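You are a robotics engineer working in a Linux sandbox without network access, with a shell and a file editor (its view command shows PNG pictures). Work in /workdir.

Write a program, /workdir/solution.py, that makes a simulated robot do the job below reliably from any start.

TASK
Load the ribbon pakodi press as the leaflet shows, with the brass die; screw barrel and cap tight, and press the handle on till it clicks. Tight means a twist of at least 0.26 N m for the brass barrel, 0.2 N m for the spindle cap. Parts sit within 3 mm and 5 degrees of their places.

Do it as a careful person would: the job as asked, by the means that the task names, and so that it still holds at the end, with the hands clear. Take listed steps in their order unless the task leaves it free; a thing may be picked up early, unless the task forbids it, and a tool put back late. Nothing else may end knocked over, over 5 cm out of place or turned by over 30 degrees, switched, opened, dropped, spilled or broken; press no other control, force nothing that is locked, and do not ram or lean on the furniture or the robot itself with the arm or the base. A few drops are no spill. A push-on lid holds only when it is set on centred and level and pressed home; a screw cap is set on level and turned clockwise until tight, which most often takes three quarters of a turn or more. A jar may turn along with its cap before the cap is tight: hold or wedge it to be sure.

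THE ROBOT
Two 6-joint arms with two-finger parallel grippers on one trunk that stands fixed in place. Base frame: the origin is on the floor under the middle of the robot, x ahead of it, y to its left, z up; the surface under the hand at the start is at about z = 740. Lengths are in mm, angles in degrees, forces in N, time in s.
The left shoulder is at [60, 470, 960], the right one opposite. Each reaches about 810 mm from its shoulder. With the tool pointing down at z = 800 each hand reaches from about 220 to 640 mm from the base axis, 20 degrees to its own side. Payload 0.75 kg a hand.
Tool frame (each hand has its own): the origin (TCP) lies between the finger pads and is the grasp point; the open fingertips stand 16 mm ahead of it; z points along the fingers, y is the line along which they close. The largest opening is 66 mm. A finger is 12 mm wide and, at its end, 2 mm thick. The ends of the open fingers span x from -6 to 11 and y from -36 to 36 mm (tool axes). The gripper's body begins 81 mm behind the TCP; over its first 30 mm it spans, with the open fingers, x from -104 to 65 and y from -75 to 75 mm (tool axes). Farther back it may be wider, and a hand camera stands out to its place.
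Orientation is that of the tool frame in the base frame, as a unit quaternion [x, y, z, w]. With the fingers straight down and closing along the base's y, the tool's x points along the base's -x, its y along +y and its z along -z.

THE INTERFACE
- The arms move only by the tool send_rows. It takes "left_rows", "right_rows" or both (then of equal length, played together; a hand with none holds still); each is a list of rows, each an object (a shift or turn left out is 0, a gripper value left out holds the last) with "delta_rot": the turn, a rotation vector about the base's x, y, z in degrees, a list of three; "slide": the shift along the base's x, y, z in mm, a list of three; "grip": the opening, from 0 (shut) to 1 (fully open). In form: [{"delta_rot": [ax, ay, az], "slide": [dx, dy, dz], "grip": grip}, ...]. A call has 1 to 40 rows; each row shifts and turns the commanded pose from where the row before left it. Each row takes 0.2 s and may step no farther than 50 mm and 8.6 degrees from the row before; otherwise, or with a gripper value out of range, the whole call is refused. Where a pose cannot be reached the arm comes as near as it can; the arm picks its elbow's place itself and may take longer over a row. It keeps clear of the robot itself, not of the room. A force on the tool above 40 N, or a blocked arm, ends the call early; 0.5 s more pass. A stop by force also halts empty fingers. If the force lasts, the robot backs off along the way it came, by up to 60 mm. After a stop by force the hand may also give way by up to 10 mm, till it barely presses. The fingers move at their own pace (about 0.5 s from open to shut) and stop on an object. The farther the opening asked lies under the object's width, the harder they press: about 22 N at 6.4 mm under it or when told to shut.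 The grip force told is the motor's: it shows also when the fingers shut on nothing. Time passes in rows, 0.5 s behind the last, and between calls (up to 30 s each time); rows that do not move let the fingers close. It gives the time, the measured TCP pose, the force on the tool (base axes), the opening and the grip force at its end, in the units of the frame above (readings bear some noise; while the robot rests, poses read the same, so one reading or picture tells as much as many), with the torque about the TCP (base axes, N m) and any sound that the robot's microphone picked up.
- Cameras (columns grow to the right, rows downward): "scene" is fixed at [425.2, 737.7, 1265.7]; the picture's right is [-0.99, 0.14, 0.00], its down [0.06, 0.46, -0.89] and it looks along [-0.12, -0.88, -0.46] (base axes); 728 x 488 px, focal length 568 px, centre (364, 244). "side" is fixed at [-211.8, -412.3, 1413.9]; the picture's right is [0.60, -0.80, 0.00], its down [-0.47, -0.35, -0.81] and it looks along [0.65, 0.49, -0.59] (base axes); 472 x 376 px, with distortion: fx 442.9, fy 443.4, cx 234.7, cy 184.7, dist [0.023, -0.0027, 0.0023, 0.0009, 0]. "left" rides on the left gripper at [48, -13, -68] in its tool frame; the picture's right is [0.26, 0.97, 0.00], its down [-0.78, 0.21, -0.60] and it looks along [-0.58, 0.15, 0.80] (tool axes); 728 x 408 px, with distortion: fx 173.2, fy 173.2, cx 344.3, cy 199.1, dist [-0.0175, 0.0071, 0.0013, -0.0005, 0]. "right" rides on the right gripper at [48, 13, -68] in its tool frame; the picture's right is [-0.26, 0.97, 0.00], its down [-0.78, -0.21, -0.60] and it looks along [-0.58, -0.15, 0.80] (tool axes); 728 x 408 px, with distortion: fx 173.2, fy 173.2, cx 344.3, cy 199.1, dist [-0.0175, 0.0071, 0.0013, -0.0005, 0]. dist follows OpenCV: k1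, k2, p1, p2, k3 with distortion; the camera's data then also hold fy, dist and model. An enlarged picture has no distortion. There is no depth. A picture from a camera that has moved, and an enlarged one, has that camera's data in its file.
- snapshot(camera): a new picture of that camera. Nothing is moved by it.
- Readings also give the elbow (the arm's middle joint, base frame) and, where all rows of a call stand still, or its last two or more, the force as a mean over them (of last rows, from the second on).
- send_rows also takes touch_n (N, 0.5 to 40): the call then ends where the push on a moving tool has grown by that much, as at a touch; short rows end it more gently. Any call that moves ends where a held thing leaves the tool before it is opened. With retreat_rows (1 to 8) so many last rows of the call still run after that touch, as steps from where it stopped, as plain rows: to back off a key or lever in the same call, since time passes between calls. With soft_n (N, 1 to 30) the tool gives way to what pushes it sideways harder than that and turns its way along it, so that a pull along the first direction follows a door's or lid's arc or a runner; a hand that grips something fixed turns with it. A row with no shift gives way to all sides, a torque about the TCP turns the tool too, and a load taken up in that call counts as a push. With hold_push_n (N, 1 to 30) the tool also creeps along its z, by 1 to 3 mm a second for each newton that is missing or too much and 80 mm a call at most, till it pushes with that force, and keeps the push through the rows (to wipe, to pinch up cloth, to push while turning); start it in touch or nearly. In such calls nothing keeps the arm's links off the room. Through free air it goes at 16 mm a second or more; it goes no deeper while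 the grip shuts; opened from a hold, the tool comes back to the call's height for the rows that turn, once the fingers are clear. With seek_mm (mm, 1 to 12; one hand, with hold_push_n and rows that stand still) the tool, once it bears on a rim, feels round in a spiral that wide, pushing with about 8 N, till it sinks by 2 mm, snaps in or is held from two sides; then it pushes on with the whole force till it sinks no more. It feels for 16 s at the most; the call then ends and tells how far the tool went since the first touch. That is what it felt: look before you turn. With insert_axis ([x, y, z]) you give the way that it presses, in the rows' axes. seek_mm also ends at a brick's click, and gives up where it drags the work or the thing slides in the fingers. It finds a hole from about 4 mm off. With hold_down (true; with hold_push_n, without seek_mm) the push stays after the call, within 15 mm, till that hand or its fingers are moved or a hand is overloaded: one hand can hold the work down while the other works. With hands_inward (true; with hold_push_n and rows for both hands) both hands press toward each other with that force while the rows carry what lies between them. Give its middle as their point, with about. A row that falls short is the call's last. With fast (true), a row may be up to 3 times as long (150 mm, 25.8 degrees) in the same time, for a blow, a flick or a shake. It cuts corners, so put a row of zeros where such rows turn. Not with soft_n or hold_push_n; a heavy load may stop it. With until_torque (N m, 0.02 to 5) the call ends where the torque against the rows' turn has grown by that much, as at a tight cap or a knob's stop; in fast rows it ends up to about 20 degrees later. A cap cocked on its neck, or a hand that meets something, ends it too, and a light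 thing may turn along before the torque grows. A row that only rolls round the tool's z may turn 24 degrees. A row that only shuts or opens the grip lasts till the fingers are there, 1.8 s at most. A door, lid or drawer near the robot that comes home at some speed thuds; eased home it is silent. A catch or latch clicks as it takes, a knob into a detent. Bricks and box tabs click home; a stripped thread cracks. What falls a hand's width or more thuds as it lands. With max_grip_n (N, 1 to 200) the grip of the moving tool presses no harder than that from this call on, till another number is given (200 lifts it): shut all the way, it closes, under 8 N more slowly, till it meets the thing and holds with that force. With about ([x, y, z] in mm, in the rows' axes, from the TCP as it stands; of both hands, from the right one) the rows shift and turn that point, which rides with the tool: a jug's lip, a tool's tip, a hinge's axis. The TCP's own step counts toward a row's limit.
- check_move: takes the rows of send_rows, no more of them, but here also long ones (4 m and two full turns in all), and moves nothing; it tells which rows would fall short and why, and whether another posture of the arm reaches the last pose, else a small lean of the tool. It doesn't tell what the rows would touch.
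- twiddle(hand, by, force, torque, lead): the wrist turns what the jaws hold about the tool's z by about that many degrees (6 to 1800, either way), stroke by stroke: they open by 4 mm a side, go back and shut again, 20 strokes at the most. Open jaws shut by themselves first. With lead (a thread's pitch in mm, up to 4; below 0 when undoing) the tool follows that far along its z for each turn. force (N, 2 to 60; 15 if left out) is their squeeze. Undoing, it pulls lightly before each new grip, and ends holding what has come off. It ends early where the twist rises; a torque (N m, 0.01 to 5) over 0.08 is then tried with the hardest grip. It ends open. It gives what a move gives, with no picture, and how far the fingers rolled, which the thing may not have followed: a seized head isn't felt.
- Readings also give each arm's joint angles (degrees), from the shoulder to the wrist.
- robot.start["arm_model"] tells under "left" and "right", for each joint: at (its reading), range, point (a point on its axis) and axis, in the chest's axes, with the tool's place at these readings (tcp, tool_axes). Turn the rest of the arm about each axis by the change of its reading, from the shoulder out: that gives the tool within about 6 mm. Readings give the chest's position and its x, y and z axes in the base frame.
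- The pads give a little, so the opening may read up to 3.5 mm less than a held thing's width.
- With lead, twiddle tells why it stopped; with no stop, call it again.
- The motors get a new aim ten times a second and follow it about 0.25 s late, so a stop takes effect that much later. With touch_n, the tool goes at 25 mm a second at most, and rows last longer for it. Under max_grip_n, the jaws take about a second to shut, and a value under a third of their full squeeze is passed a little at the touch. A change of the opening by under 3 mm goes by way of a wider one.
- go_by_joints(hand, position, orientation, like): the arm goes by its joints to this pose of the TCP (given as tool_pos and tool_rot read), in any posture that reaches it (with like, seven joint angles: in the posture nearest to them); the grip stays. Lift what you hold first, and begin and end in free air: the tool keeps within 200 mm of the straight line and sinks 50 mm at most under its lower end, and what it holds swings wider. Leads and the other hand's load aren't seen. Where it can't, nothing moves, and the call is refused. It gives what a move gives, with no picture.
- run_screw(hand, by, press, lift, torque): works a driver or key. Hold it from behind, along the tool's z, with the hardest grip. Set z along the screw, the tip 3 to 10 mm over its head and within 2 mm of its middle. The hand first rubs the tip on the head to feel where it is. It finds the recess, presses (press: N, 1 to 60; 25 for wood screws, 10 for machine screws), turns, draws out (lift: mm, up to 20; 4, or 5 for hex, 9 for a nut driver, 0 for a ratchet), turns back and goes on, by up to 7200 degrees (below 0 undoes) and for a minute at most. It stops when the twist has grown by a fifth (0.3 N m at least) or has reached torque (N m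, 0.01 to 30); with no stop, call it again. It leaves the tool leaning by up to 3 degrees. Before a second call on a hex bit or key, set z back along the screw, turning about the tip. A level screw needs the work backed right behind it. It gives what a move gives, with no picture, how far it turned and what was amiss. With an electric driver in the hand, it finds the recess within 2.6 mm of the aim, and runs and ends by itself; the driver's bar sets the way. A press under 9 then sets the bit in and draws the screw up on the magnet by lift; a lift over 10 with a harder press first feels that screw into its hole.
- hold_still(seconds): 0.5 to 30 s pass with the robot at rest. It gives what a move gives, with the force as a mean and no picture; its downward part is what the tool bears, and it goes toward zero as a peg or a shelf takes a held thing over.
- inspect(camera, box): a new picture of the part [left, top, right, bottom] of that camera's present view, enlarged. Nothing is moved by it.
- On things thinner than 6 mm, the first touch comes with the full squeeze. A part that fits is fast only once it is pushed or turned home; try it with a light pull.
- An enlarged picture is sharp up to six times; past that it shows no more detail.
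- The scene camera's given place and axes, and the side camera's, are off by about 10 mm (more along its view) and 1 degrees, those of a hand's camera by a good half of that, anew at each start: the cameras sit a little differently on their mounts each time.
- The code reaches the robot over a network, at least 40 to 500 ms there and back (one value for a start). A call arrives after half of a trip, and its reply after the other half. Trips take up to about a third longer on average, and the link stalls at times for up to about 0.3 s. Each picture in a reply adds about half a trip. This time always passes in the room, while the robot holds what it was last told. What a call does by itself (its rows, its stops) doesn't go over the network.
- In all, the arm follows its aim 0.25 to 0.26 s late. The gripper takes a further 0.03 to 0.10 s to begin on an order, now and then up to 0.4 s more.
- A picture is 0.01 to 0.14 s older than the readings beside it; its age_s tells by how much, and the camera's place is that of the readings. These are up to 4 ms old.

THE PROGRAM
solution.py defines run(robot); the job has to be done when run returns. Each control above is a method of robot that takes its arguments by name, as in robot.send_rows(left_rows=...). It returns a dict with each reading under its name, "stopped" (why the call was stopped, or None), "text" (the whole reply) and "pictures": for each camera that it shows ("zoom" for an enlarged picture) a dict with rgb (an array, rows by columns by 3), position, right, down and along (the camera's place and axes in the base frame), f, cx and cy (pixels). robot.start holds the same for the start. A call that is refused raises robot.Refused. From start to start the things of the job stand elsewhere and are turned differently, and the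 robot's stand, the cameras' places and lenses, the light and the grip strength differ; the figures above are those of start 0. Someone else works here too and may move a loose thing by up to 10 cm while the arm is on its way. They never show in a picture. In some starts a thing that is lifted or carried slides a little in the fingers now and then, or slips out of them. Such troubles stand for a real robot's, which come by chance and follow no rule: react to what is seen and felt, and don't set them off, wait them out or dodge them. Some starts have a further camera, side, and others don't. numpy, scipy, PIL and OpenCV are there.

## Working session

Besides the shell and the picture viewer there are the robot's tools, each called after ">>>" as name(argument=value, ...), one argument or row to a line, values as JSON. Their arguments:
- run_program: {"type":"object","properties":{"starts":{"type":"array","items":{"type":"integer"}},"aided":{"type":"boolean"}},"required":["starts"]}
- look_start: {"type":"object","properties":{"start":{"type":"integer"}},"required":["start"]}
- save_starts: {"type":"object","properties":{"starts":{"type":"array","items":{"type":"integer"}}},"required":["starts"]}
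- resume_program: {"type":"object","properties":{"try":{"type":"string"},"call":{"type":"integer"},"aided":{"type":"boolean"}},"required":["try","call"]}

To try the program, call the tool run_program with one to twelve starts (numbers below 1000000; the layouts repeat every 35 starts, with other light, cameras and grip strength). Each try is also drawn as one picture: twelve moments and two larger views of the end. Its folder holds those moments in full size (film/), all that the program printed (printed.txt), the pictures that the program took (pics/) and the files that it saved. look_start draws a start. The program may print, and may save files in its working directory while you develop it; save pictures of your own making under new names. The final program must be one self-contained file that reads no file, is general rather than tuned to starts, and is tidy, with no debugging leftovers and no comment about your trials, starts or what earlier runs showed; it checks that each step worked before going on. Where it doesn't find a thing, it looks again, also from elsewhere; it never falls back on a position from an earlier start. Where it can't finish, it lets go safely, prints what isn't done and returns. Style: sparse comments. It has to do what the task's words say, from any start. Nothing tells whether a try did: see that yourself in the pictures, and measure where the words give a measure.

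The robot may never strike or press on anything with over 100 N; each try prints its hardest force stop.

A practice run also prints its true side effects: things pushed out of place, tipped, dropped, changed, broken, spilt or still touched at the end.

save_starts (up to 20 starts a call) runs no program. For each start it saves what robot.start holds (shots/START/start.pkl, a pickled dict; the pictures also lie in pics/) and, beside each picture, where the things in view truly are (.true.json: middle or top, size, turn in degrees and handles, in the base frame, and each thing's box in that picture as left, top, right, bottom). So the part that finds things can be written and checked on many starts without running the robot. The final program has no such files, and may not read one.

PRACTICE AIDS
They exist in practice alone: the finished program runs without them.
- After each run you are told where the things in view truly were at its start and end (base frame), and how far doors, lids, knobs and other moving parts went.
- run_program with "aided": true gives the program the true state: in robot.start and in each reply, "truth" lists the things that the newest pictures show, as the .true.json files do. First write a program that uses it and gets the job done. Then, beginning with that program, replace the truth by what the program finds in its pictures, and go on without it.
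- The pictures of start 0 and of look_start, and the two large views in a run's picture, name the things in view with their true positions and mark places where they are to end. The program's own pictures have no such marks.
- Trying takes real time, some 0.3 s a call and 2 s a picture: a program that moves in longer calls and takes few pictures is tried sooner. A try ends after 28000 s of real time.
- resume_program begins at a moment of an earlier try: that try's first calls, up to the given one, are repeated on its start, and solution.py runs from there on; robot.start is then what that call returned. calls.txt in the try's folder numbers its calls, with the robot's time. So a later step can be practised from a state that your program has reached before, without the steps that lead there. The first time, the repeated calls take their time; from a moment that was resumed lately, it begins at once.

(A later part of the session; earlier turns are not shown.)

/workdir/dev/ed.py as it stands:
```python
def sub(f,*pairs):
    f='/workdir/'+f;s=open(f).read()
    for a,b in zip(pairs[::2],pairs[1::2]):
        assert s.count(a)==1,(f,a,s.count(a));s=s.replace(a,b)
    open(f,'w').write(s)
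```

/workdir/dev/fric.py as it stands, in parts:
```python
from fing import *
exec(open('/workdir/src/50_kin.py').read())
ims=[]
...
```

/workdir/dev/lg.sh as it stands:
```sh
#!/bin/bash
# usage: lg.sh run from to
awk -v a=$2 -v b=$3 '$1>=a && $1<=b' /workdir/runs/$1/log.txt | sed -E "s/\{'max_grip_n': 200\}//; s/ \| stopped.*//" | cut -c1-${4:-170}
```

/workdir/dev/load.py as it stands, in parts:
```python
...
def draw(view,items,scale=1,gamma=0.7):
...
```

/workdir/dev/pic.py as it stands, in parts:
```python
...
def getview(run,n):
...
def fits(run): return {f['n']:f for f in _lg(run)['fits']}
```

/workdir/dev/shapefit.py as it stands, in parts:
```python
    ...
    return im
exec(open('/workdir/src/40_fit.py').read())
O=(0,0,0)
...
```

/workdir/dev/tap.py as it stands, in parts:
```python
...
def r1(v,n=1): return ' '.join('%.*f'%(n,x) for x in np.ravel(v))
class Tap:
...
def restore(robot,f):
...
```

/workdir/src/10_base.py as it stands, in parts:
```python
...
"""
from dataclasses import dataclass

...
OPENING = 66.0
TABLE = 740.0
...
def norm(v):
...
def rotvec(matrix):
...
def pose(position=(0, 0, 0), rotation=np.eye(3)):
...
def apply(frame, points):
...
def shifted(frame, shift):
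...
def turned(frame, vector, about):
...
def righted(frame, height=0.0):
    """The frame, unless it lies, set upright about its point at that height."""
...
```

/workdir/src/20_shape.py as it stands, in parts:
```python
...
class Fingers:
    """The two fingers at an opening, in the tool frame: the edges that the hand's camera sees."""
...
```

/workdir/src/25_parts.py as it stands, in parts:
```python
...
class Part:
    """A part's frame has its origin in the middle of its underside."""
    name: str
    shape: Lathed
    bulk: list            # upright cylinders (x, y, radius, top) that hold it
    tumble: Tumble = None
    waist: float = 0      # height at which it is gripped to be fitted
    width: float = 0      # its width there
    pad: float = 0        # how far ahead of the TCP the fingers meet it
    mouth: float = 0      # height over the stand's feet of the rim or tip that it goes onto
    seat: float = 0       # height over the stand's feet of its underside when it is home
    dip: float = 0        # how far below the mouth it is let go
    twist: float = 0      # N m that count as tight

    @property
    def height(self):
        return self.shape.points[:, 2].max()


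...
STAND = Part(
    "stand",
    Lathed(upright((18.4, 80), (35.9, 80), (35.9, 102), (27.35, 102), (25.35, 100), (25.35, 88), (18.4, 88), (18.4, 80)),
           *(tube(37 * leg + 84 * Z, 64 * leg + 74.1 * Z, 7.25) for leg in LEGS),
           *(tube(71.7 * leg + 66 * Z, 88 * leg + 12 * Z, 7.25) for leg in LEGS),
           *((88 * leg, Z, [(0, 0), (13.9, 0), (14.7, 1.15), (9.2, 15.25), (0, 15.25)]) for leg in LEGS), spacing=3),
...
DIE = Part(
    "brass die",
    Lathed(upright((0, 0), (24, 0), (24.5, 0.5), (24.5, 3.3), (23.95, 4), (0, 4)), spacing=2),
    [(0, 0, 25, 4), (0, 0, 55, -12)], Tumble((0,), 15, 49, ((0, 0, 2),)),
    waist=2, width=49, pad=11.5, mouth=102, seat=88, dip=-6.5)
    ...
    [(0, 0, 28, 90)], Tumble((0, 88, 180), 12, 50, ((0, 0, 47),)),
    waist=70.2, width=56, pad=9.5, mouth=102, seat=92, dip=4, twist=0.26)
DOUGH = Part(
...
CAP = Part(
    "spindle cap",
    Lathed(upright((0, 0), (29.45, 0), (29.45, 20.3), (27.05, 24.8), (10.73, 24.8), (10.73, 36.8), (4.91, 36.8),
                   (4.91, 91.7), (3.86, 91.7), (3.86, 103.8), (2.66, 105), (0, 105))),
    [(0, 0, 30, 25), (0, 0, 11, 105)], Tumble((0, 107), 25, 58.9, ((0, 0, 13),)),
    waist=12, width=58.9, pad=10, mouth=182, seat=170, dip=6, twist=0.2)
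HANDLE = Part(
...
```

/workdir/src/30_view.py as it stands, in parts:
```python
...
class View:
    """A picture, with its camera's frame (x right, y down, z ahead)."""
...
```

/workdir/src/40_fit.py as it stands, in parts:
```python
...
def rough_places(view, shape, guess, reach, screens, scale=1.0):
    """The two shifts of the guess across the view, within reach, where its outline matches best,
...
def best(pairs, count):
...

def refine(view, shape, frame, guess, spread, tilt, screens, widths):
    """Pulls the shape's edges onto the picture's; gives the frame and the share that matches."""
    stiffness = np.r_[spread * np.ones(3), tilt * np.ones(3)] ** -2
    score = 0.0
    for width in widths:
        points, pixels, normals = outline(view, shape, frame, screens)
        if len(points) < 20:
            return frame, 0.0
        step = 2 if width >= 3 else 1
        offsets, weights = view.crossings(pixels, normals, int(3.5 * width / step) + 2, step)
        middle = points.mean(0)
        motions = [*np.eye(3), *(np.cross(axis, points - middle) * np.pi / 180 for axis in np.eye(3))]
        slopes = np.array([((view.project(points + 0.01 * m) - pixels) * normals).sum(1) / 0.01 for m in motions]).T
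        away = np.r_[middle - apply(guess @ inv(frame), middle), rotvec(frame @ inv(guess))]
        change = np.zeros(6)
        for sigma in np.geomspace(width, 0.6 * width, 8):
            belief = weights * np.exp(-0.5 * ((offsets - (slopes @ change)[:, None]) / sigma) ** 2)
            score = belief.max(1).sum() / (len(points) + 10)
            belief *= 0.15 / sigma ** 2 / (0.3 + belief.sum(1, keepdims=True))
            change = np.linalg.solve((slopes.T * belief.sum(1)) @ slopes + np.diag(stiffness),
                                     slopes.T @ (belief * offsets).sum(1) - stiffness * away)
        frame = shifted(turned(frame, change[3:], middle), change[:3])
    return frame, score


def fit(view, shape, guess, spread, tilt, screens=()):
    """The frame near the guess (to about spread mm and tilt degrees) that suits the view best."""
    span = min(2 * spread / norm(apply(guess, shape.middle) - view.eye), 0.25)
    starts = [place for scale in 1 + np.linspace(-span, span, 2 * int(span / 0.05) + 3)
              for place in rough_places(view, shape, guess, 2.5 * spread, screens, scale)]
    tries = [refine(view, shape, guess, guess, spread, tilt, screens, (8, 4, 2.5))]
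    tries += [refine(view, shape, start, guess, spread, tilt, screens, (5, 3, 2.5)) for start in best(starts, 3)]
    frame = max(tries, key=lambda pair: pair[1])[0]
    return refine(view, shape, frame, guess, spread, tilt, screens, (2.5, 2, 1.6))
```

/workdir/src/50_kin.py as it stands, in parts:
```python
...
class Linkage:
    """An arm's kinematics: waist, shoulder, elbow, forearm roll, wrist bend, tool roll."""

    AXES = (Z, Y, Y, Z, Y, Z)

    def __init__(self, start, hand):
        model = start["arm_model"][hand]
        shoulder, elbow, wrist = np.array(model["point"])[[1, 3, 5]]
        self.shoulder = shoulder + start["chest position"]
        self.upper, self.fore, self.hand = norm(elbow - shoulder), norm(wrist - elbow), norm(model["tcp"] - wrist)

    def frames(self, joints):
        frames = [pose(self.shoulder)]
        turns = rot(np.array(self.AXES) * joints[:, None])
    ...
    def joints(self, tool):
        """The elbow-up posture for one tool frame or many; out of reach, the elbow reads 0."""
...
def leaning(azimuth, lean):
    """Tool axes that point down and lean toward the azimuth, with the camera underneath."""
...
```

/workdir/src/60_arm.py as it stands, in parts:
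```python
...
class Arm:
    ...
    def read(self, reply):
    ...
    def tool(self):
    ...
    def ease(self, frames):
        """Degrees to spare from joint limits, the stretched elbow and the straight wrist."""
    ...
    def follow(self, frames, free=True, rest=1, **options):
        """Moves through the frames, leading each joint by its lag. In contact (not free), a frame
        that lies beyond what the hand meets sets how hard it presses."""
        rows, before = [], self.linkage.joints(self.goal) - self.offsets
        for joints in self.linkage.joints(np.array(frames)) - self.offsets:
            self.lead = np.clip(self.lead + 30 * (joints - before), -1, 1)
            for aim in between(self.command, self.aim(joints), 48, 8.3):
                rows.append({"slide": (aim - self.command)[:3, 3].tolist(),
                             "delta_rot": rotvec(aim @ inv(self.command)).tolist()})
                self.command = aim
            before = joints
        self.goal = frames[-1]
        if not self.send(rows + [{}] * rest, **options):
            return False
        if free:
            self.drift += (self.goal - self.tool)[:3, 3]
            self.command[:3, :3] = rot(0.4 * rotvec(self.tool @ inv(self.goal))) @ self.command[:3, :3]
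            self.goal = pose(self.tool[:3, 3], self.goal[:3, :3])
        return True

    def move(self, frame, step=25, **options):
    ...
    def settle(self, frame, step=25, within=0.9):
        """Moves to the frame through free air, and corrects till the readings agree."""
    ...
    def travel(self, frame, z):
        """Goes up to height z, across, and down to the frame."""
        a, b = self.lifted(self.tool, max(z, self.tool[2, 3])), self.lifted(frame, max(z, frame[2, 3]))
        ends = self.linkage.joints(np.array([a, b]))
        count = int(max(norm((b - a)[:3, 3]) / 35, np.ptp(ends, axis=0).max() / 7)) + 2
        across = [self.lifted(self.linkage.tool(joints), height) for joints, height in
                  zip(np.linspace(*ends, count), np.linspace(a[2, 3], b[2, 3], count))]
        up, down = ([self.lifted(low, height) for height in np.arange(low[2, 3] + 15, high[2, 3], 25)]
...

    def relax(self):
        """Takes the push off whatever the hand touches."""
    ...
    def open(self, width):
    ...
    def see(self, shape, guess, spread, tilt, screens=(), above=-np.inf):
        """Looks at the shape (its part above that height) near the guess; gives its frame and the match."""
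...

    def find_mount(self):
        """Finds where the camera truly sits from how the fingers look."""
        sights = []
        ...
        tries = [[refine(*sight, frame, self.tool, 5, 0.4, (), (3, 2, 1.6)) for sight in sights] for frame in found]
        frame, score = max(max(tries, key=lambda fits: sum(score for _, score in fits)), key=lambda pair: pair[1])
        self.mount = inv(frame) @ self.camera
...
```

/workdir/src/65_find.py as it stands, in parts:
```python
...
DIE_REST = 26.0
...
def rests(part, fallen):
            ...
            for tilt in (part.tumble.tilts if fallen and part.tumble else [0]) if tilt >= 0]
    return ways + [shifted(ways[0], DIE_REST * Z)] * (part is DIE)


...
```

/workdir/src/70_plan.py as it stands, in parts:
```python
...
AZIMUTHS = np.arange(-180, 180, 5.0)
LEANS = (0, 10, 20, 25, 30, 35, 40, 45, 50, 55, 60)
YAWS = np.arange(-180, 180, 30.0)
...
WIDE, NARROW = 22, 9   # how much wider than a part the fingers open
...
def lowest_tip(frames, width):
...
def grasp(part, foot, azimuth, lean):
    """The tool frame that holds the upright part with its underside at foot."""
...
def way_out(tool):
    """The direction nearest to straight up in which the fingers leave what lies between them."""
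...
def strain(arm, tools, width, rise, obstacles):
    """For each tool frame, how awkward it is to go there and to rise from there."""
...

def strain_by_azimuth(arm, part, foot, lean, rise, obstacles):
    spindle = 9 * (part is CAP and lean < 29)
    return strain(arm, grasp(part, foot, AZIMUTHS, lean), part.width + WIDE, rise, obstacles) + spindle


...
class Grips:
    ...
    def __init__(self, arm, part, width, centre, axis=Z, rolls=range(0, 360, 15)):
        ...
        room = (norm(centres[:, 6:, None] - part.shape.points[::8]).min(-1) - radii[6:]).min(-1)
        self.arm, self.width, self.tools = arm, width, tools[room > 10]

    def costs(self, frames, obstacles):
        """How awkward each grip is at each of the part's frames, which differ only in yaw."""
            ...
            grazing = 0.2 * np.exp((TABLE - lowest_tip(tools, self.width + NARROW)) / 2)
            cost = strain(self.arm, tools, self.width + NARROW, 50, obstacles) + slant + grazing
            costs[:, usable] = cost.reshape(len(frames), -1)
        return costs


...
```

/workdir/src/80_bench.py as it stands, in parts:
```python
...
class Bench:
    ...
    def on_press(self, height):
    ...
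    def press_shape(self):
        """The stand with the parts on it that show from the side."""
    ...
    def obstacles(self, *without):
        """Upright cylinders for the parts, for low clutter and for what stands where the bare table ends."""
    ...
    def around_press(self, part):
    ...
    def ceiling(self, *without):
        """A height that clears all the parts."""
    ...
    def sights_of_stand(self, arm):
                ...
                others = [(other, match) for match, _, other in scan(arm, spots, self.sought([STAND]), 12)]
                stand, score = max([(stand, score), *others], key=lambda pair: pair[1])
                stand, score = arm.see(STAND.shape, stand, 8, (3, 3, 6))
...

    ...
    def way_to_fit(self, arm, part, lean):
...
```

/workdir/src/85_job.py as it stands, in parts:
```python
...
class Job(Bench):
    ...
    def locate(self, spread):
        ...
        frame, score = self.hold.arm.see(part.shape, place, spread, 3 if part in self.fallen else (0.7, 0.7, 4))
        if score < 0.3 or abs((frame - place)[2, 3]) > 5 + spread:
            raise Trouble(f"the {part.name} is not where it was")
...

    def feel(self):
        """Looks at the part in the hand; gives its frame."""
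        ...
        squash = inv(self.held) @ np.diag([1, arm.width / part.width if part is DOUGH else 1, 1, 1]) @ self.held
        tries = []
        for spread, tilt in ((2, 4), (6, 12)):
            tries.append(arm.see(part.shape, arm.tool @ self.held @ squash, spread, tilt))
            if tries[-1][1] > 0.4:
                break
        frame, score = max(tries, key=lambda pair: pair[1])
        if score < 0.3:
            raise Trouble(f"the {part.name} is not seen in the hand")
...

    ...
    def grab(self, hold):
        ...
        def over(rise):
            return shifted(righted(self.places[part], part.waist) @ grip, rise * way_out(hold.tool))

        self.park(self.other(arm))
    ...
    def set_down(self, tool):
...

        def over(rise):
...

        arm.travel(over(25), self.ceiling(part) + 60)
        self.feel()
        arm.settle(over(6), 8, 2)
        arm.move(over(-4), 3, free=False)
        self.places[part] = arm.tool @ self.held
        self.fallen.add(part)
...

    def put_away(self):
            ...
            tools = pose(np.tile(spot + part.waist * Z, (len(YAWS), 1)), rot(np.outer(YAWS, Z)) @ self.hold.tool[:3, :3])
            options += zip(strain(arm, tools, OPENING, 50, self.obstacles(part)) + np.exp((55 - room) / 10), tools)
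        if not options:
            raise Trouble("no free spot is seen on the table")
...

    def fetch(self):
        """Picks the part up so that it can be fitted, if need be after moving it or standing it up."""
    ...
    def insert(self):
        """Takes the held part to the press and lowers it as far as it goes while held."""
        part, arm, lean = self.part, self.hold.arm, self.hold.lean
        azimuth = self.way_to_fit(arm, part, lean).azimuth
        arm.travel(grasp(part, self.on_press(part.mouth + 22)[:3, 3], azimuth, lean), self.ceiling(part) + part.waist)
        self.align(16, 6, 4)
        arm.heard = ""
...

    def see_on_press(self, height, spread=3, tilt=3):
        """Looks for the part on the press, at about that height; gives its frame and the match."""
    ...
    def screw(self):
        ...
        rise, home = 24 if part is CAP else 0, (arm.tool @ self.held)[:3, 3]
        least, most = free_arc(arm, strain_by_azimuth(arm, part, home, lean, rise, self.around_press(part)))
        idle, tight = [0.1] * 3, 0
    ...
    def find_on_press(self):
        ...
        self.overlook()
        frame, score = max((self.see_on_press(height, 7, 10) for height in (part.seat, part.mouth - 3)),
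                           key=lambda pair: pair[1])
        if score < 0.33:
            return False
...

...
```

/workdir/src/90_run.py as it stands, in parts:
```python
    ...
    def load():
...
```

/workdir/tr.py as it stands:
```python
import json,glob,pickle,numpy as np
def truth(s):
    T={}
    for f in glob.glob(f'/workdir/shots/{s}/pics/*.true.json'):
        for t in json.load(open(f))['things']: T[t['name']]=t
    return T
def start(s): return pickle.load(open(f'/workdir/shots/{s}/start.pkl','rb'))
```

View /tmp/a.jpg

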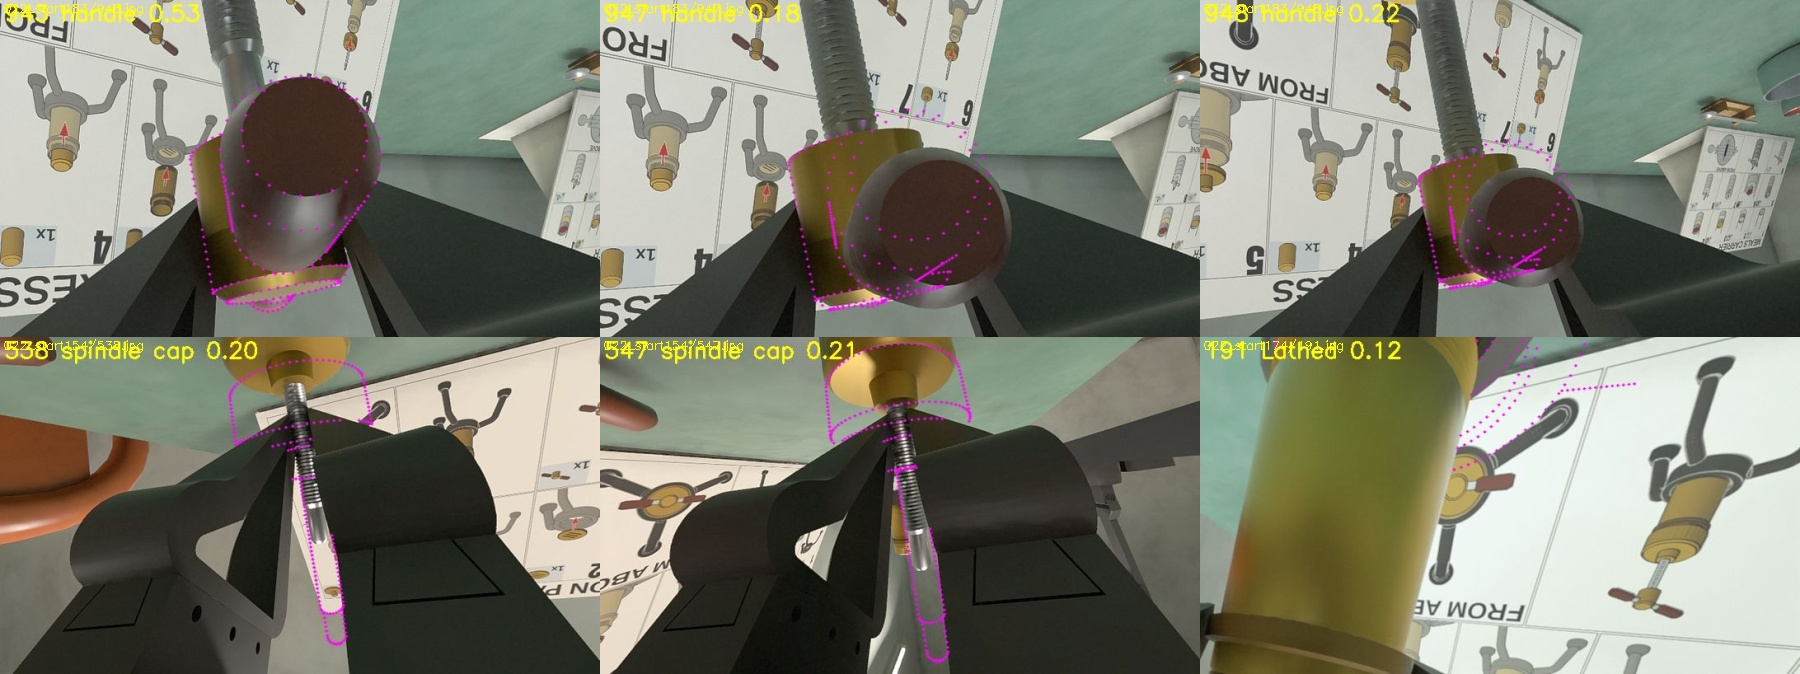

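```bash
cd /workdir && dev/lg.sh 022_start170 108 118 170 | grep -v seen; dev/lg.sh 022_start170 119 200 170 | grep -E "##|fit|seen brass" | head -12;  dev/lg.sh 022_start171 404 430 170; python3 mont.py /tmp/a.jpg 3 600 runs/022_start170/ov/116.jpg runs/022_start171/ov/{418,419}.jpg
```

```text
109 l t150 n8 p 393.1 429.0 1081.3 az 0.3 err 3.0 -1.0 1.3 / -0.1 -0.4 0.3 F 1 0 2 M 0.03 -0.16 0.00 w 66.1 0.1 
110 l t152 n2 p 389.6 429.7 1070.0 az -0.2 err -0.5 -0.3 -0.1 / -0.1 0.1 -0.2 F 6 0 3 M 0.06 0.18 -0.03 w 66.1 0.1 
111 r t154 n8 p 389.2 -430.5 1080.4 az -0.2 err -0.9 -0.5 0.4 / -0.1 0.1 -0.2 F 1 0 2 M -0.02 -0.13 0.03 w 66.1 0.0 
112 r t155 n2 p 390.7 -429.8 1069.4 az -0.2 err 0.6 0.2 -0.7 / 0.2 0.0 -0.2 F 1 -0 2 M -0.09 0.09 -0.01 w 66.1 0.0 
112 ## survey [[brass die barrel dough roll piston spindle cap handle]] -> [dough roll barrel brass die spindle cap piston handle] {'stand': '457 -138 739', ' roll': '551
112 ## direct_way [brass die] -> <left lean 45 side 0 cam -0.7 az -109 w 49 cost 0.47> 
113 l t156 n2 p 389.2 429.7 1069.7 az -0.2 err -0.4 0.0 -0.3 / -0.1 0.1 -0.2 F 4 -1 2 M 0.04 0.12 -0.02 w 66.1 0.1 
114 l t162 n25 p 357.9 133.8 826.5 az -110.2 err -0.3 1.1 -0.6 / -0.0 -0.0 -0.2 F 2 -0 3 M -0.01 0.12 -0.17 w 66.1 0.1 
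115 l t163 n2 p 359.5 132.5 812.9 az -109.8 err 1.3 -0.2 0.8 / -0.1 0.0 0.2 F -5 3 1 M -0.03 0.02 0.04 w 66.1 0.1 
116 fit brass die 0.81 at 350.6 129.9 765.1 d -5.6 2.5 20.9 tilt -0.2 0.2 yaw -0.4
116 ## TROUBLE in pick the brass die is not where it was
117 l t165 n1 p 359.8 132.3 812.9 az -109.7 err 0.3 -0.2 -0.0 / 0.1 -0.1 0.0 F 2 -1 -1 M -0.02 0.02 -0.01 w 66.1 0.0 
118 l t166 n2 p 359.7 132.3 812.9 az -109.7 err 0.2 -0.2 -0.0 / 0.1 -0.1 0.0 F 2 -0 -1 M -0.02 -0.01 0.01 w 66.1 0.0 
152 ## survey [[stand] 2.00] -> [stand] {'stand': '460 -139 741', ' roll': '551 347 737', 'arrel': '342 336 736', 's die': '356 127 744', 'e cap': '310 -158 736', 'iston'
158 seen brass die 0.45 358.1 125.9 746.8 tilt 0.3 yaw 0.1
158 seen brass die 0.45 358.1 125.9 746.8 tilt 0.3 yaw 0.1
158 seen brass die 0.52 352.2 131.0 763.3 tilt 0.3 yaw 0.0
158 seen brass die 0.52 352.2 131.0 763.1 tilt 0.3 yaw -0.1
162 seen brass die 0.44 359.5 124.1 746.6 tilt 0.3 yaw 0.1
162 seen brass die 0.55 353.3 129.4 763.5 tilt 0.3 yaw 0.1
165 seen brass die 0.51 359.3 124.6 746.4 tilt 0.3 yaw 0.0
165 seen brass die 0.51 353.2 129.7 763.3 tilt 0.3 yaw -0.1
188 ## survey [[brass die barrel dough roll piston spindle cap handle]] -> [dough roll barrel brass die spindle cap piston handle] {'stand': '460 -139 741', ' roll': '554
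188 ## recover [] -> None 
188 ## direct_way [brass die] -> <left lean 45 side 0 cam -0.7 az -109 w 49 cost 0.40> 
404 l t507 n2 p 511.5 -78.5 987.0 az -34.8 err -1.3 -0.6 -1.8 / 0.2 0.2 0.0 F 8 -12 -0 M 0.11 0.12 0.12 w 32.2 3.8 
405 l t508 n2 p 513.9 -77.6 989.2 az -34.8 err 1.1 0.3 0.4 / 0.2 -0.0 0.1 F -2 3 -2 M -0.06 -0.09 -0.04 w 32.2 4.1 
406 l t510 n2 p 513.7 -78.6 991.1 az -35.1 err 0.9 -0.7 2.2 / -0.1 -0.2 -0.2 F 7 -12 -1 M 0.18 0.09 0.09 w 32.2 4.3 
407 l t511 n2 p 512.4 -77.0 987.5 az -35.1 err -0.4 0.9 -1.3 / 0.0 -0.2 -0.3 F 8 -12 -2 M 0.12 0.15 0.13 w 32.2 3.6 
408 fit dough roll 0.73 at 519.4 -81.2 923.0 d 0.0 -0.0 -0.0 tilt 0.0 -0.2 yaw 63.5
409 fit Lathed 0.46 at 521.3 -82.5 738.4 d 1.7 -0.5 0.1 tilt -0.1 -0.5 yaw 43.7
410 l t513 n2 p 513.0 -76.2 988.0 az -34.9 err 0.2 1.8 -0.9 / 0.0 -0.1 0.2 F -5 7 -0 M 0.03 0.09 0.04 w 32.2 3.6 
411 l t514 n2 p 512.7 -78.3 990.9 az -35.2 err -0.1 -0.3 1.9 / -0.2 0.1 -0.1 F -6 9 -2 M -0.12 -0.15 -0.07 w 32.2 3.7 
412 l t515 n2 p 513.9 -78.2 989.5 az -35.0 err 1.1 -0.2 0.6 / -0.1 -0.2 0.1 F -2 3 1 M -0.02 0.08 0.02 w 32.2 3.2 
413 l t516 n2 p 512.7 -78.5 988.6 az -35.0 err -0.1 -0.4 -0.3 / -0.0 0.2 0.1 F 7 -10 -1 M 0.07 -0.04 0.03 w 32.2 3.9 
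414 fit dough roll 0.71 at 519.5 -82.6 924.0 d -0.0 0.0 -0.0 tilt 0.1 -0.0 yaw 63.7
415 fit Lathed 0.49 at 521.1 -82.3 738.4 d 1.2 -0.1 0.0 tilt -0.1 -0.5 yaw 43.7
416 l t519 n6 p 511.5 -79.3 976.1 az -35.2 err -1.2 -1.4 0.1 / 0.1 0.1 -0.2 F 1 0 2 M 0.13 0.14 0.09 w 32.2 4.1 
417 l t522 n14 p 511.7 -78.6 938.6 az -35.1 err -1.1 -0.7 -1.3 / 0.4 0.2 -0.1 F -1 1 1 M 0.11 0.10 0.12 w 32.2 3.3 
418 fit dough roll 0.25 at 518.3 -82.4 874.0 d 0.0 -0.2 0.0 tilt 0.3 0.1 yaw 63.5
419 fit dough roll 0.28 at 533.1 -88.3 885.6 d 14.8 -6.1 11.6 tilt -1.5 -11.1 yaw 63.9
419 ## TROUBLE in insert the dough roll is not seen in the hand
420 l t524 n1 p 512.0 -78.4 938.5 az -35.1 err 0.3 0.2 -0.1 / -0.2 -0.0 0.1 F 3 -4 -2 M -0.02 0.00 -0.03 w 32.2 3.9 
421 l t531 n32 p 551.5 531.5 846.2 az 55.4 err -3.5 1.5 1.5 / -0.1 0.1 0.4 F 2 -1 1 M 0.09 0.07 0.16 w 32.0 4.0 
422 l t532 n2 p 557.1 527.6 831.0 az 54.7 err 2.1 -2.4 1.2 / -0.1 0.1 -0.3 F -5 2 2 M 0.08 0.03 0.19 w 32.2 4.0 
423 l t533 n2 p 554.7 529.7 829.2 az 54.8 err -0.3 -0.3 -0.6 / -0.0 -0.2 -0.2 F 5 -1 -4 M 0.10 0.03 0.16 w 32.0 3.2 
424 fit dough roll 0.66 at 559.2 536.9 760.2 d 0.4 0.9 -4.3 tilt 1.2 -0.6 yaw 151.9
425 l t535 n3 p 554.7 530.1 813.8 az 55.0 err -0.3 0.1 -1.5 / 0.2 0.2 -0.0 F -6 1 2 M 0.02 0.02 0.12 w 32.0 3.4 
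426 l t536 n4 p 557.2 530.0 810.0 az 54.9 err 2.2 0.0 4.8 / 0.3 -0.2 -0.1 F -5 0 5 M 0.05 0.02 0.04 w 32.2 4.3 
427 l t537 n1 p 556.9 530.0 809.8 az 55.0 err -0.3 -0.0 -0.3 / -0.0 0.3 0.0 F -2 1 -1 M -0.14 0.00 -0.08 w 32.2 3.7 
428 l t538 n2 p 557.0 530.1 810.2 az 54.9 err -0.2 0.1 0.1 / 0.0 0.2 0.0 F -2 0 -1 M 0.10 -0.05 -0.02 w 47.2 0.2 
429 l t540 n5 p 558.0 530.0 860.8 az 55.0 err 0.9 0.0 0.7 / 0.2 0.1 0.0 F 0 -0 -4 M -0.09 -0.03 -0.21 w 47.2 0.1 
429 ## set_down [(555.0 530.0 796.0 t125 y55)] -> None 
429 ## put_away [] -> None 
430 l t546 n24 p 390.7 429.9 1079.7 az 0.0 err 0.6 -0.1 -0.3 / -0.2 0.1 0.0 F 6 -0 1 M 0.05 -0.19 -0.01 w 47.2 0.1 
```

View /tmp/a.jpg

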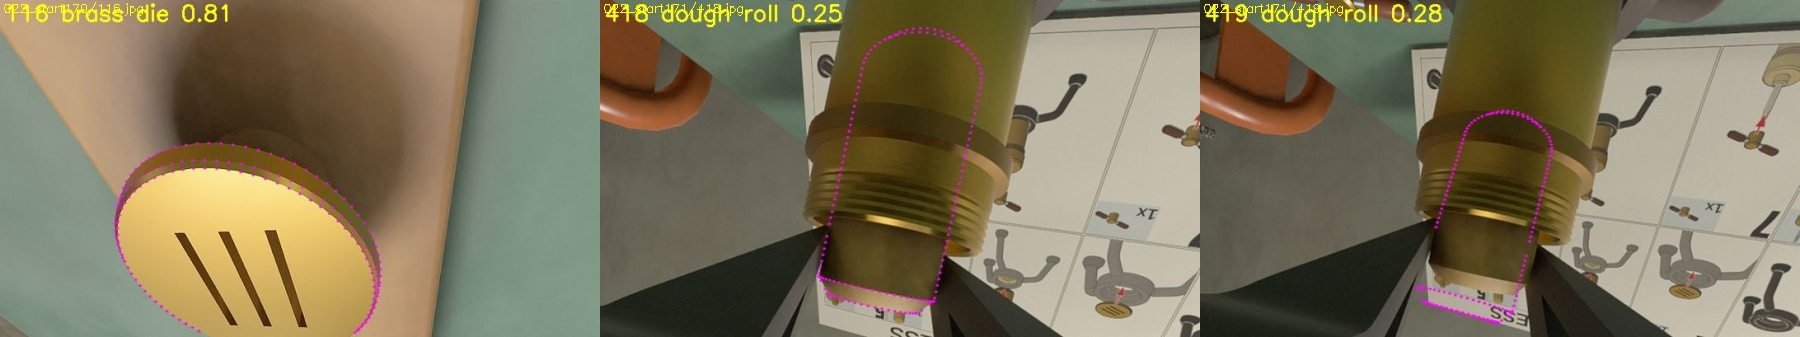

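```bash
cd /workdir && cat > solution.py <<'E'
exec(open('/workdir/dev/load.py').read()); exec(open('/workdir/dev/tap.py').read())
def run(robot):
    job=restore(Tap(robot),'/workdir/runs/022_start174/state_172.pkl');job.part=BARREL;job.fetch();a=job.hold.arm
    for z,lean in((900,30),(900,55),(1000,40)):
      for xw in (470,500,520,535,550,565,575,585):
        F=pose(a.linkage.shoulder*(1,1,0)+(xw+200*np.sin(np.radians(lean)),0,z),leaning(0,lean))
        if a.ease(shifted(F,40*Z))<0: break
        try:
            a.drift*=0;a.move(F);j0=a.joints;z0=a.tool[2,3];a.move(shifted(F,40*Z),10)
            fr=a.linkage.frames(j0);print(z,lean,[round(norm((fr[i][:3,3]-a.linkage.shoulder)[:2])) for i in (2,3,6)],'z0 %.0f rise %.0f'%(z0-z,a.tool[2,3]-z0),'sh',r1(a.joints[1]-j0[1]),r1(a.linkage.joints(a.command)[1]-a.joints[1]),a.reply['left_wrist_force'],bool(a.reply['stopped']))
            if a.joints[1]-a.linkage.joints(a.command)[1]>2.5: break
        except Trouble as e: print(e);break
      # draw in
      j=a.joints+(0,0,0,0,45,0);j[4]=min(j[4],180-j[1]-j[2]+5);a.move(a.linkage.tool(j+a.offsets));print('in',a.move(pose((500,470,950),leaning(0,10))),r1(a.tool[:3,3]))
E
```

```text
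(no output)
```

>>> resume_program(
  try="022_start174",
  call=172,
)

```text
start 174: the program ran to its end; ended at 234 s after 39 calls; force stops 0; side effects: press barrel is still touched; picture: runs/023_start174/film.png
truly, at the start (base frame, mm): press stand middle [573.0, -60.0, 791.0], turned 79.0 degrees; slotted die middle [427.0, 323.0, 768.0], turned -92.0 degrees; dough roll middle [563.0, 406.0, 773.0], turned 124.0 degrees; brass piston middle [358.0, -121.0, 753.0], turned -12.0 degrees; brass barrel middle [542.0, 118.0, 785.0], turned 136.0 degrees; spindle cap middle [400.0, 73.0, 792.0], turned 28.0 degrees; cross handle middle [384.0, -256.0, 753.0], turned -112.0 degrees; sev die middle [424.0, 237.0, 768.0], turned -92.0 degrees; die rest middle [425.0, 280.0, 753.0], turned -92.0 degrees; steel saucer middle [570.0, 310.0, 746.0], turned -90.0 degrees
truly, at the end (base frame, mm): press stand middle [573.0, -60.0, 791.0], turned 79.0 degrees; slotted die middle [595.0, -65.0, 830.0], turned -37.0 degrees; dough roll middle [563.0, 406.0, 773.0], turned 124.0 degrees; brass piston middle [358.0, -121.0, 753.0], turned -12.0 degrees; brass barrel middle [477.0, 469.0, 926.0], turned -141.0 degrees; spindle cap middle [400.0, 73.0, 792.0], turned 28.0 degrees; cross handle middle [384.0, -256.0, 753.0], turned -112.0 degrees; steel saucer middle [570.0, 310.0, 746.0], turned -90.0 degrees; die rest middle [426.0, 280.0, 753.0], turned -92.0 degrees; sev die middle [424.0, 237.0, 768.0], turned -92.0 degrees; empty tin middle [710.0, 710.0, 763.0], turned -90.0 degrees
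900 30 [197, 469, 566] z0 -5 rise 42 sh -2.7 -2.3 [2.2, -0.2, -5.9] False
900 30 [217, 498, 595] z0 -5 rise 42 sh -1.9 -2.3 [2.2, 0.0, -7.0] False
900 30 [232, 518, 616] z0 -7 rise 42 sh -1.6 -2.5 [1.6, 0.3, -6.6] False
900 30 [244, 534, 632] z0 -7 rise 46 sh -2.0 -2.4 [2.2, 0.8, -7.3] False
900 30 [254, 548, 645] z0 -6 rise 43 sh -0.3 -2.6 [2.2, 0.1, -7.2] False
in True 497.9 469.8 948.8
in True 498.9 470.5 952.0
1000 40 [177, 470, 595] z0 -6 rise 43 sh -1.1 -2.2 [0.8, -0.1, -6.4] False
1000 40 [201, 498, 625] z0 -7 rise 44 sh -0.1 -1.3 [-3.7, -0.6, -7.3] False
1000 40 [220, 519, 646] z0 -7 rise 41 sh 0.2 -0.3 [-7.8, -0.1, -5.8] False
1000 40 [233, 533, 661] z0 -2 rise 36 sh 0.9 -0.1 [-13.3, -0.2, -6.4] False
1000 40 [251, 550, 676] z0 -7 rise 46 sh 2.5 0.7 [-13.3, -0.5, -6.5] False
in True 497.9 469.9 952.9
```

```bash
cd /workdir && cat > solution.py <<'E'
exec(open('/workdir/dev/load.py').read()); exec(open('/workdir/dev/tap.py').read())
def run(robot):
    job=restore(Tap(robot),'/workdir/runs/022_start174/state_172.pkl');job.part=BARREL;job.fetch();a=job.hold.arm
    for z,lean in((860,15),(900,35),(930,55),(1020,50)):
      for xw in (530,545,555,565,572,580,587,595):
        F=pose(a.linkage.shoulder*(1,1,0)+(xw+200*np.sin(np.radians(lean)),0,z),leaning(0,lean))
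        a.drift*=0;a.move(F);j0=a.joints;a.move(a.linkage.tool(j0+a.offsets-(0,5,0,0,0,0)),20,free=False)
        fr=a.linkage.frames(j0);print(z,lean,[round(norm((fr[i][:3,3]-a.linkage.shoulder)[:2])) for i in (2,3,6)],'sh',r1(a.joints[1]-j0[1]),bool(a.reply['stopped']))
        a.relax()
        if a.joints[1]-j0[1]>-1: break
      j=a.joints+(0,0,0,0,45,0);j[4]=min(j[4],180-j[1]-j[2]+15);a.move(a.linkage.tool(j+a.offsets));print('in',a.move(pose((500,470,950),leaning(0,10))),r1(a.tool[:3,3]))
E
```

```text
(no output)
```

>>> resume_program(
  try="022_start174",
  call=172,
)

```text
start 174: the program ran to its end; ended at 275 s after 72 calls; force stops 1, the hardest at 40 N; side effects: press barrel is still touched; picture: runs/024_start174/film.png
truly, at the start (base frame, mm): press stand middle [573.0, -60.0, 791.0], turned 79.0 degrees; slotted die middle [427.0, 323.0, 768.0], turned -92.0 degrees; dough roll middle [563.0, 406.0, 773.0], turned 124.0 degrees; brass piston middle [358.0, -121.0, 753.0], turned -12.0 degrees; brass barrel middle [542.0, 118.0, 785.0], turned 136.0 degrees; spindle cap middle [400.0, 73.0, 792.0], turned 28.0 degrees; cross handle middle [384.0, -256.0, 753.0], turned -112.0 degrees; sev die middle [424.0, 237.0, 768.0], turned -92.0 degrees; die rest middle [425.0, 280.0, 753.0], turned -92.0 degrees; steel saucer middle [570.0, 310.0, 746.0], turned -90.0 degrees
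truly, at the end (base frame, mm): press stand middle [573.0, -60.0, 791.0], turned 79.0 degrees; slotted die middle [595.0, -65.0, 830.0], turned -37.0 degrees; dough roll middle [540.0, 455.0, 759.0], turned -150.0 degrees; brass piston middle [358.0, -121.0, 753.0], turned -12.0 degrees; brass barrel middle [478.0, 470.0, 920.0], turned -141.0 degrees; spindle cap middle [400.0, 73.0, 792.0], turned 28.0 degrees; cross handle middle [384.0, -256.0, 753.0], turned -112.0 degrees; steel saucer middle [570.0, 310.0, 746.0], turned -90.0 degrees; die rest middle [426.0, 280.0, 753.0], turned -92.0 degrees; sev die middle [424.0, 237.0, 768.0], turned -92.0 degrees; empty tin middle [710.0, 710.0, 763.0], turned -90.0 degrees
860 15 [245, 530, 577] sh -4.2 False
860 15 [255, 545, 592] sh -4.3 False
860 15 [261, 553, 602] sh -4.3 False
860 15 [270, 566, 613] sh -4.3 False
860 15 [274, 570, 618] sh -4.6 False
860 15 [279, 577, 626] sh -4.0 False
860 15 [287, 586, 635] sh -0.4 False
in True 500.6 471.1 955.8
900 35 [241, 531, 644] sh -4.9 False
900 35 [251, 545, 658] sh -4.5 False
900 35 [260, 556, 669] sh -4.8 False
900 35 [268, 567, 679] sh -0.7 False
in True 499.4 472.0 948.6
930 55 [246, 532, 693] sh -4.6 False
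930 55 [256, 548, 709] sh -4.5 False
930 55 [263, 556, 718] sh -0.5 False
in True 500.9 469.9 948.3
1020 50 [232, 532, 682] sh -4.4 False
1020 50 [248, 548, 698] sh -5.0 False
1020 50 [260, 558, 709] sh -0.6 False
in True 499.0 471.1 947.6
```

```bash
cd /workdir && cp dev/sol_dev.py solution.py && python3 - <<'E'
import sys;sys.path.insert(0,'dev')
from ed import sub
sub('src/25_parts.py',"    twist: float = 0      # N m that count as tight\n","    twist: float = 0      # N m that count as tight\n    reach: float = 628    # how far out a shoulder is strong enough to lift it\n",
"dip=4, twist=0.26)","dip=4, twist=0.26, reach=587)","dip=6, twist=0.2)","dip=6, twist=0.2, reach=603)")
sub('src/70_plan.py',"LEANS = (0, 10, 20, 25, 30, 35, 40, 45, 50, 55, 60)","LEANS = (0, 10, 20, 25, 30, 35, 40, 45, 50, 55)",
'''def strain_by_azimuth(arm, part, foot, lean, rise, obstacles):
    spindle = 9 * (part is CAP and lean < 29)
    return strain(arm, grasp(part, foot, AZIMUTHS, lean), part.width + WIDE, rise, obstacles) + spindle
''','''def burden(arm, part, tools):
    """For each tool frame, how near the part's weight there comes to stalling the shoulder."""
    lever = tools[:, :2, 3] - 150 * tools[:, :2, 2] - arm.linkage.shoulder[:2]
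    return np.exp(np.minimum(norm(lever) - part.reach, 90) / 5)


def strain_by_azimuth(arm, part, foot, lean, rise, obstacles, carried=True):
    tools, spindle = grasp(part, foot, AZIMUTHS, lean), 9 * (part is CAP and lean < 29)
    return strain(arm, tools, part.width + WIDE, rise, obstacles) + spindle + carried * burden(arm, part, tools)
''',
"self.arm, self.width, self.tools = arm, width, tools[room > 10]","self.arm, self.part, self.width, self.tools = arm, part, width, tools[room > 10]",
"""            cost = strain(self.arm, tools, self.width + NARROW, 50, obstacles) + slant + grazing
            costs[:, usable] = cost.reshape(len(frames), -1)""",
"""            cost = strain(self.arm, tools, self.width + NARROW, 50, obstacles) + burden(self.arm, self.part, tools)
            costs[:, usable] = (cost + slant + grazing).reshape(len(frames), -1)""")
sub('src/65_find.py',"    return ways + [shifted(ways[0], DIE_REST * Z)] * (part is DIE)\n","    return [shifted(ways[0], DIE_REST * Z)] + ways * fallen if part is DIE else ways\n")
sub('src/60_arm.py',
"""        for joints in self.linkage.joints(np.array(frames)) - self.offsets:
""","""        postures = np.unwrap([before, *(self.linkage.joints(np.array(frames)) - self.offsets)], axis=0, period=360)
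        for joints in np.clip(postures[1:], *self.linkage.RANGE):
""",
"        ends = self.linkage.joints(np.array([a, b]))\n","        ends = np.unwrap(self.linkage.joints(np.array([[self.tool, frame], [a, b]])), axis=0, period=360)[1]\n",
"            self.drift += (self.goal - self.tool)[:3, 3]\n","            self.drift = np.clip(self.drift + (self.goal - self.tool)[:3, 3], -8, (8, 8, 18))\n",
'''    def find_mount(self):
''','''    def search(self, shape, guesses, screens):
        """Looks at the shape where it may have any of many frames; gives its frame and the match."""
        view = self.view(np.vstack([apply(guess, shape.points[::20]) for guess in guesses])) or self.view()
        hiding = [*screens, (Fingers(self.width), self.tool)]
        starts = best([place for guess in guesses for place in rough_places(view, shape, guess, 5, hiding)[:1]], 12)
        tries = [refine(view, shape, start, start, 4, 8, hiding, (8, 5, 3, 2, 1.6)) for start in starts]
        return self.see(shape, best_fit(tries)[0], 2, 4, screens) if tries else (guesses[0], 0.0)

    def find_mount(self):
''',
"frame, score = max(max(tries, key=lambda fits: sum(score for _, score in fits)), key=lambda pair: pair[1])","frame, score = best_fit(max(tries, key=lambda fits: sum(score for _, score in fits)))")
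sub('src/50_kin.py',"    AXES = (Z, Y, Y, Z, Y, Z)\n","    AXES = (Z, Y, Y, Z, Y, Z)\n    RANGE = ((-170, -90, 5, -172, 0, -172), (170, 80.5, 164, 172, 124, 172))\n")
sub('src/40_fit.py',"def refine(","def best_fit(fits):\n    return max(fits, key=lambda pair: pair[1])\n\n\ndef refine(","frame = max(tries, key=lambda pair: pair[1])[0]","frame = best_fit(tries)[0]")
sub('src/80_bench.py',"max([(stand, score), *others], key=lambda pair: pair[1])","best_fit([(stand, score), *others])")
sub('src/85_job.py',
"        if score < 0.3 or abs((frame - place)[2, 3]) > 5 + spread:","        if score < (0.3 if abs((frame - place)[2, 3]) < 5 + spread else 0.55):",
"""        tries = []
        for spread, tilt in ((2, 4), (6, 12)):
            tries.append(arm.see(part.shape, arm.tool @ self.held @ squash, spread, tilt))
            if tries[-1][1] > 0.4:
                break
        frame, score = max(tries, key=lambda pair: pair[1])
""","""        guess, screens = arm.tool @ self.held @ squash, [(self.press_shape(), self.places[STAND])]
        frame, score = arm.see(part.shape, guess, 2, 4, screens)
        if score < 0.42:
            pinch = apply(arm.tool, part.pad * Z)
            slipped = [turned(shifted(guess, slide * Z), angle * arm.tool[:3, 1], pinch)
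                       for slide in np.arange(9, -part.height / 2, -3) for angle in range(-48, 49, 8)]
            frame, score = best_fit([(frame, score), arm.search(part.shape, slipped, screens)])
""",
"""            return shifted(righted(self.places[part], part.waist) @ grip, rise * way_out(hold.tool))
""","""            tool = righted(self.places[part], part.waist) @ grip
            floor = apply(self.places[part], part.shape.points)[:, 2].min()
            return shifted(tool, (rise + max(floor - 2 - lowest_tip(tool, hold.width), 0) * (floor < TABLE + 18)) * way_out(tool))
""",
"""        arm.travel(over(25), self.ceiling(part) + 60)
        self.feel()
        arm.settle(over(6), 8, 2)
        arm.move(over(-4), 3, free=False)
""","""        arm.travel(over(50), self.ceiling(part) + 60)
        with suppress(Trouble):
            self.feel()
        for rise in (38, 28, 18, 9, 2, -4):
            if not arm.move(over(rise), 4, free=False) or (arm.tool - arm.goal)[2, 3] > 7:
                break
""",
"            options += zip(strain(arm, tools, OPENING, 50, self.obstacles(part)) + np.exp((55 - room) / 10), tools)\n",
"            cost = strain(arm, tools, OPENING, 50, self.obstacles(part)) + burden(arm, part, tools)\n            options += zip(cost + np.exp((55 - room) / 10) + abs(spot[1]) / 3000, tools)\n",
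"""        azimuth = self.way_to_fit(arm, part, lean).azimuth
        arm.travel(grasp(part, self.on_press(part.mouth + 22)[:3, 3], azimuth, lean), self.ceiling(part) + part.waist)
""","""        axes = leaning(self.way_to_fit(arm, part, lean).azimuth, lean)
        hang = axes @ self.held[:3, 3]
        arm.travel(pose(self.on_press(part.mouth + 22)[:3, 3] - hang, axes), self.ceiling(part) - hang[2])
""",
"""        frame, score = max((self.see_on_press(height, 7, 10) for height in (part.seat, part.mouth - 3)),
                           key=lambda pair: pair[1])
""","""        frame, score = best_fit([self.see_on_press(height, 7, 10) for height in (part.seat, part.mouth - 3)])
""")
sub('src/10_base.py',"from dataclasses import","from contextlib import suppress\nfrom dataclasses import")
E
cat dev/pic.py | head -30; cat runs/022_start183/pics/948_zoom.json | head -c 600
```

```text
import functools
@functools.cache
def _lg(run): return pickle.load(open(f'/workdir/runs/{run}/log.pkl','rb'))
def getview(run,n):
    ns=[c[0] for c in _lg(run)['calls'] if c[1]=='inspect']
    f=sorted(glob.glob(f'/workdir/runs/{run}/pics/*_zoom.png'),key=lambda x:int(x.split('/')[-1].split('_')[0]))[-len(ns):][ns.index(n)]
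    j=json.load(open(f[:-4]+'.json'));j['rgb']=cv2.imread(f)[...,::-1]
    return j
def fits(run): return {f['n']:f for f in _lg(run)['fits']}cat: runs/022_start183/pics/948_zoom.json: No such file or directory
```

```bash
cd /workdir && python3 - <<'E'
import sys;sys.path.insert(0,'dev')
from ed import sub
sub('src/85_job.py',"strain_by_azimuth(arm, part, home, lean, rise, self.around_press(part))","strain_by_azimuth(arm, part, home, lean, rise, self.around_press(part), False)")
E
cat > dev/srch.py <<'E'
exec(open('/workdir/dev/load.py').read());exec(open('/workdir/dev/pic.py').read())
import time
ims=[]
for run,n,part in (('022_start183',948,HANDLE),('022_start154',539,CAP),('022_start171',419,DOUGH)):
    f=fits(run)[n];view=View(getview(run,n),f['cam']);_,w,tool=f['screens'][-1];hid=[(Fingers(w),tool)];guess=f['guess'];t=time.time()
    if part is DOUGH: hid.append((BARREL.shape,shifted(fits(run)[415]['F'],92*Z)))
    pinch=apply(tool,part.pad*Z)
    G=[turned(shifted(guess, slide * Z), angle * tool[:3, 1], pinch) for slide in np.arange(9, -part.height / 2, -3) for angle in range(-48, 49, 8)]
    starts=best([p for g in G for p in rough_places(view,part.shape,g,5,hid)[:1]],12)
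    tries=[refine(view,part.shape,s,s,4,8,hid,(8,5,3,2,1.6)) for s in starts]
    F,sc=best_fit(tries);print(np.round([s for _,s in tries],2),(F-guess)[:3,3],rotvec(F@inv(guess)),time.time()-t,fit(view,part.shape,F,2,4,hid)[1])
    cv2.imwrite(f'/tmp/s{n}.jpg',draw(view,[(part.shape,F,hid)]))
E
python3 dev/srch.py; python3 mont.py /tmp/a.jpg 3 600 /tmp/s948.jpg /tmp/s539.jpg /tmp/s419.jpg
```

```text
[0.59 0.6  0.6  0.6  0.6  0.6  0.21 0.22 0.19 0.18 0.13 0.25] [-1.65 -1.38  0.54] [-4.86  5.63 -1.54] 0.2758328914642334 0.5987785952469581
[0.52 0.53 0.52 0.53 0.53 0.53 0.54 0.53 0.53 0.34 0.26 0.53] [ -0.71   0.06 -41.31] [ 0.28 -0.96  0.43] 0.41425108909606934 0.533437385298571
[0.   0.38 0.   0.47 0.49 0.48 0.47 0.   0.   0.32 0.   0.29] [ 0.52 -0.19  0.1 ] [-0.21 -0.41 -0.06] 0.20853567123413086 0.48840332614925897
```

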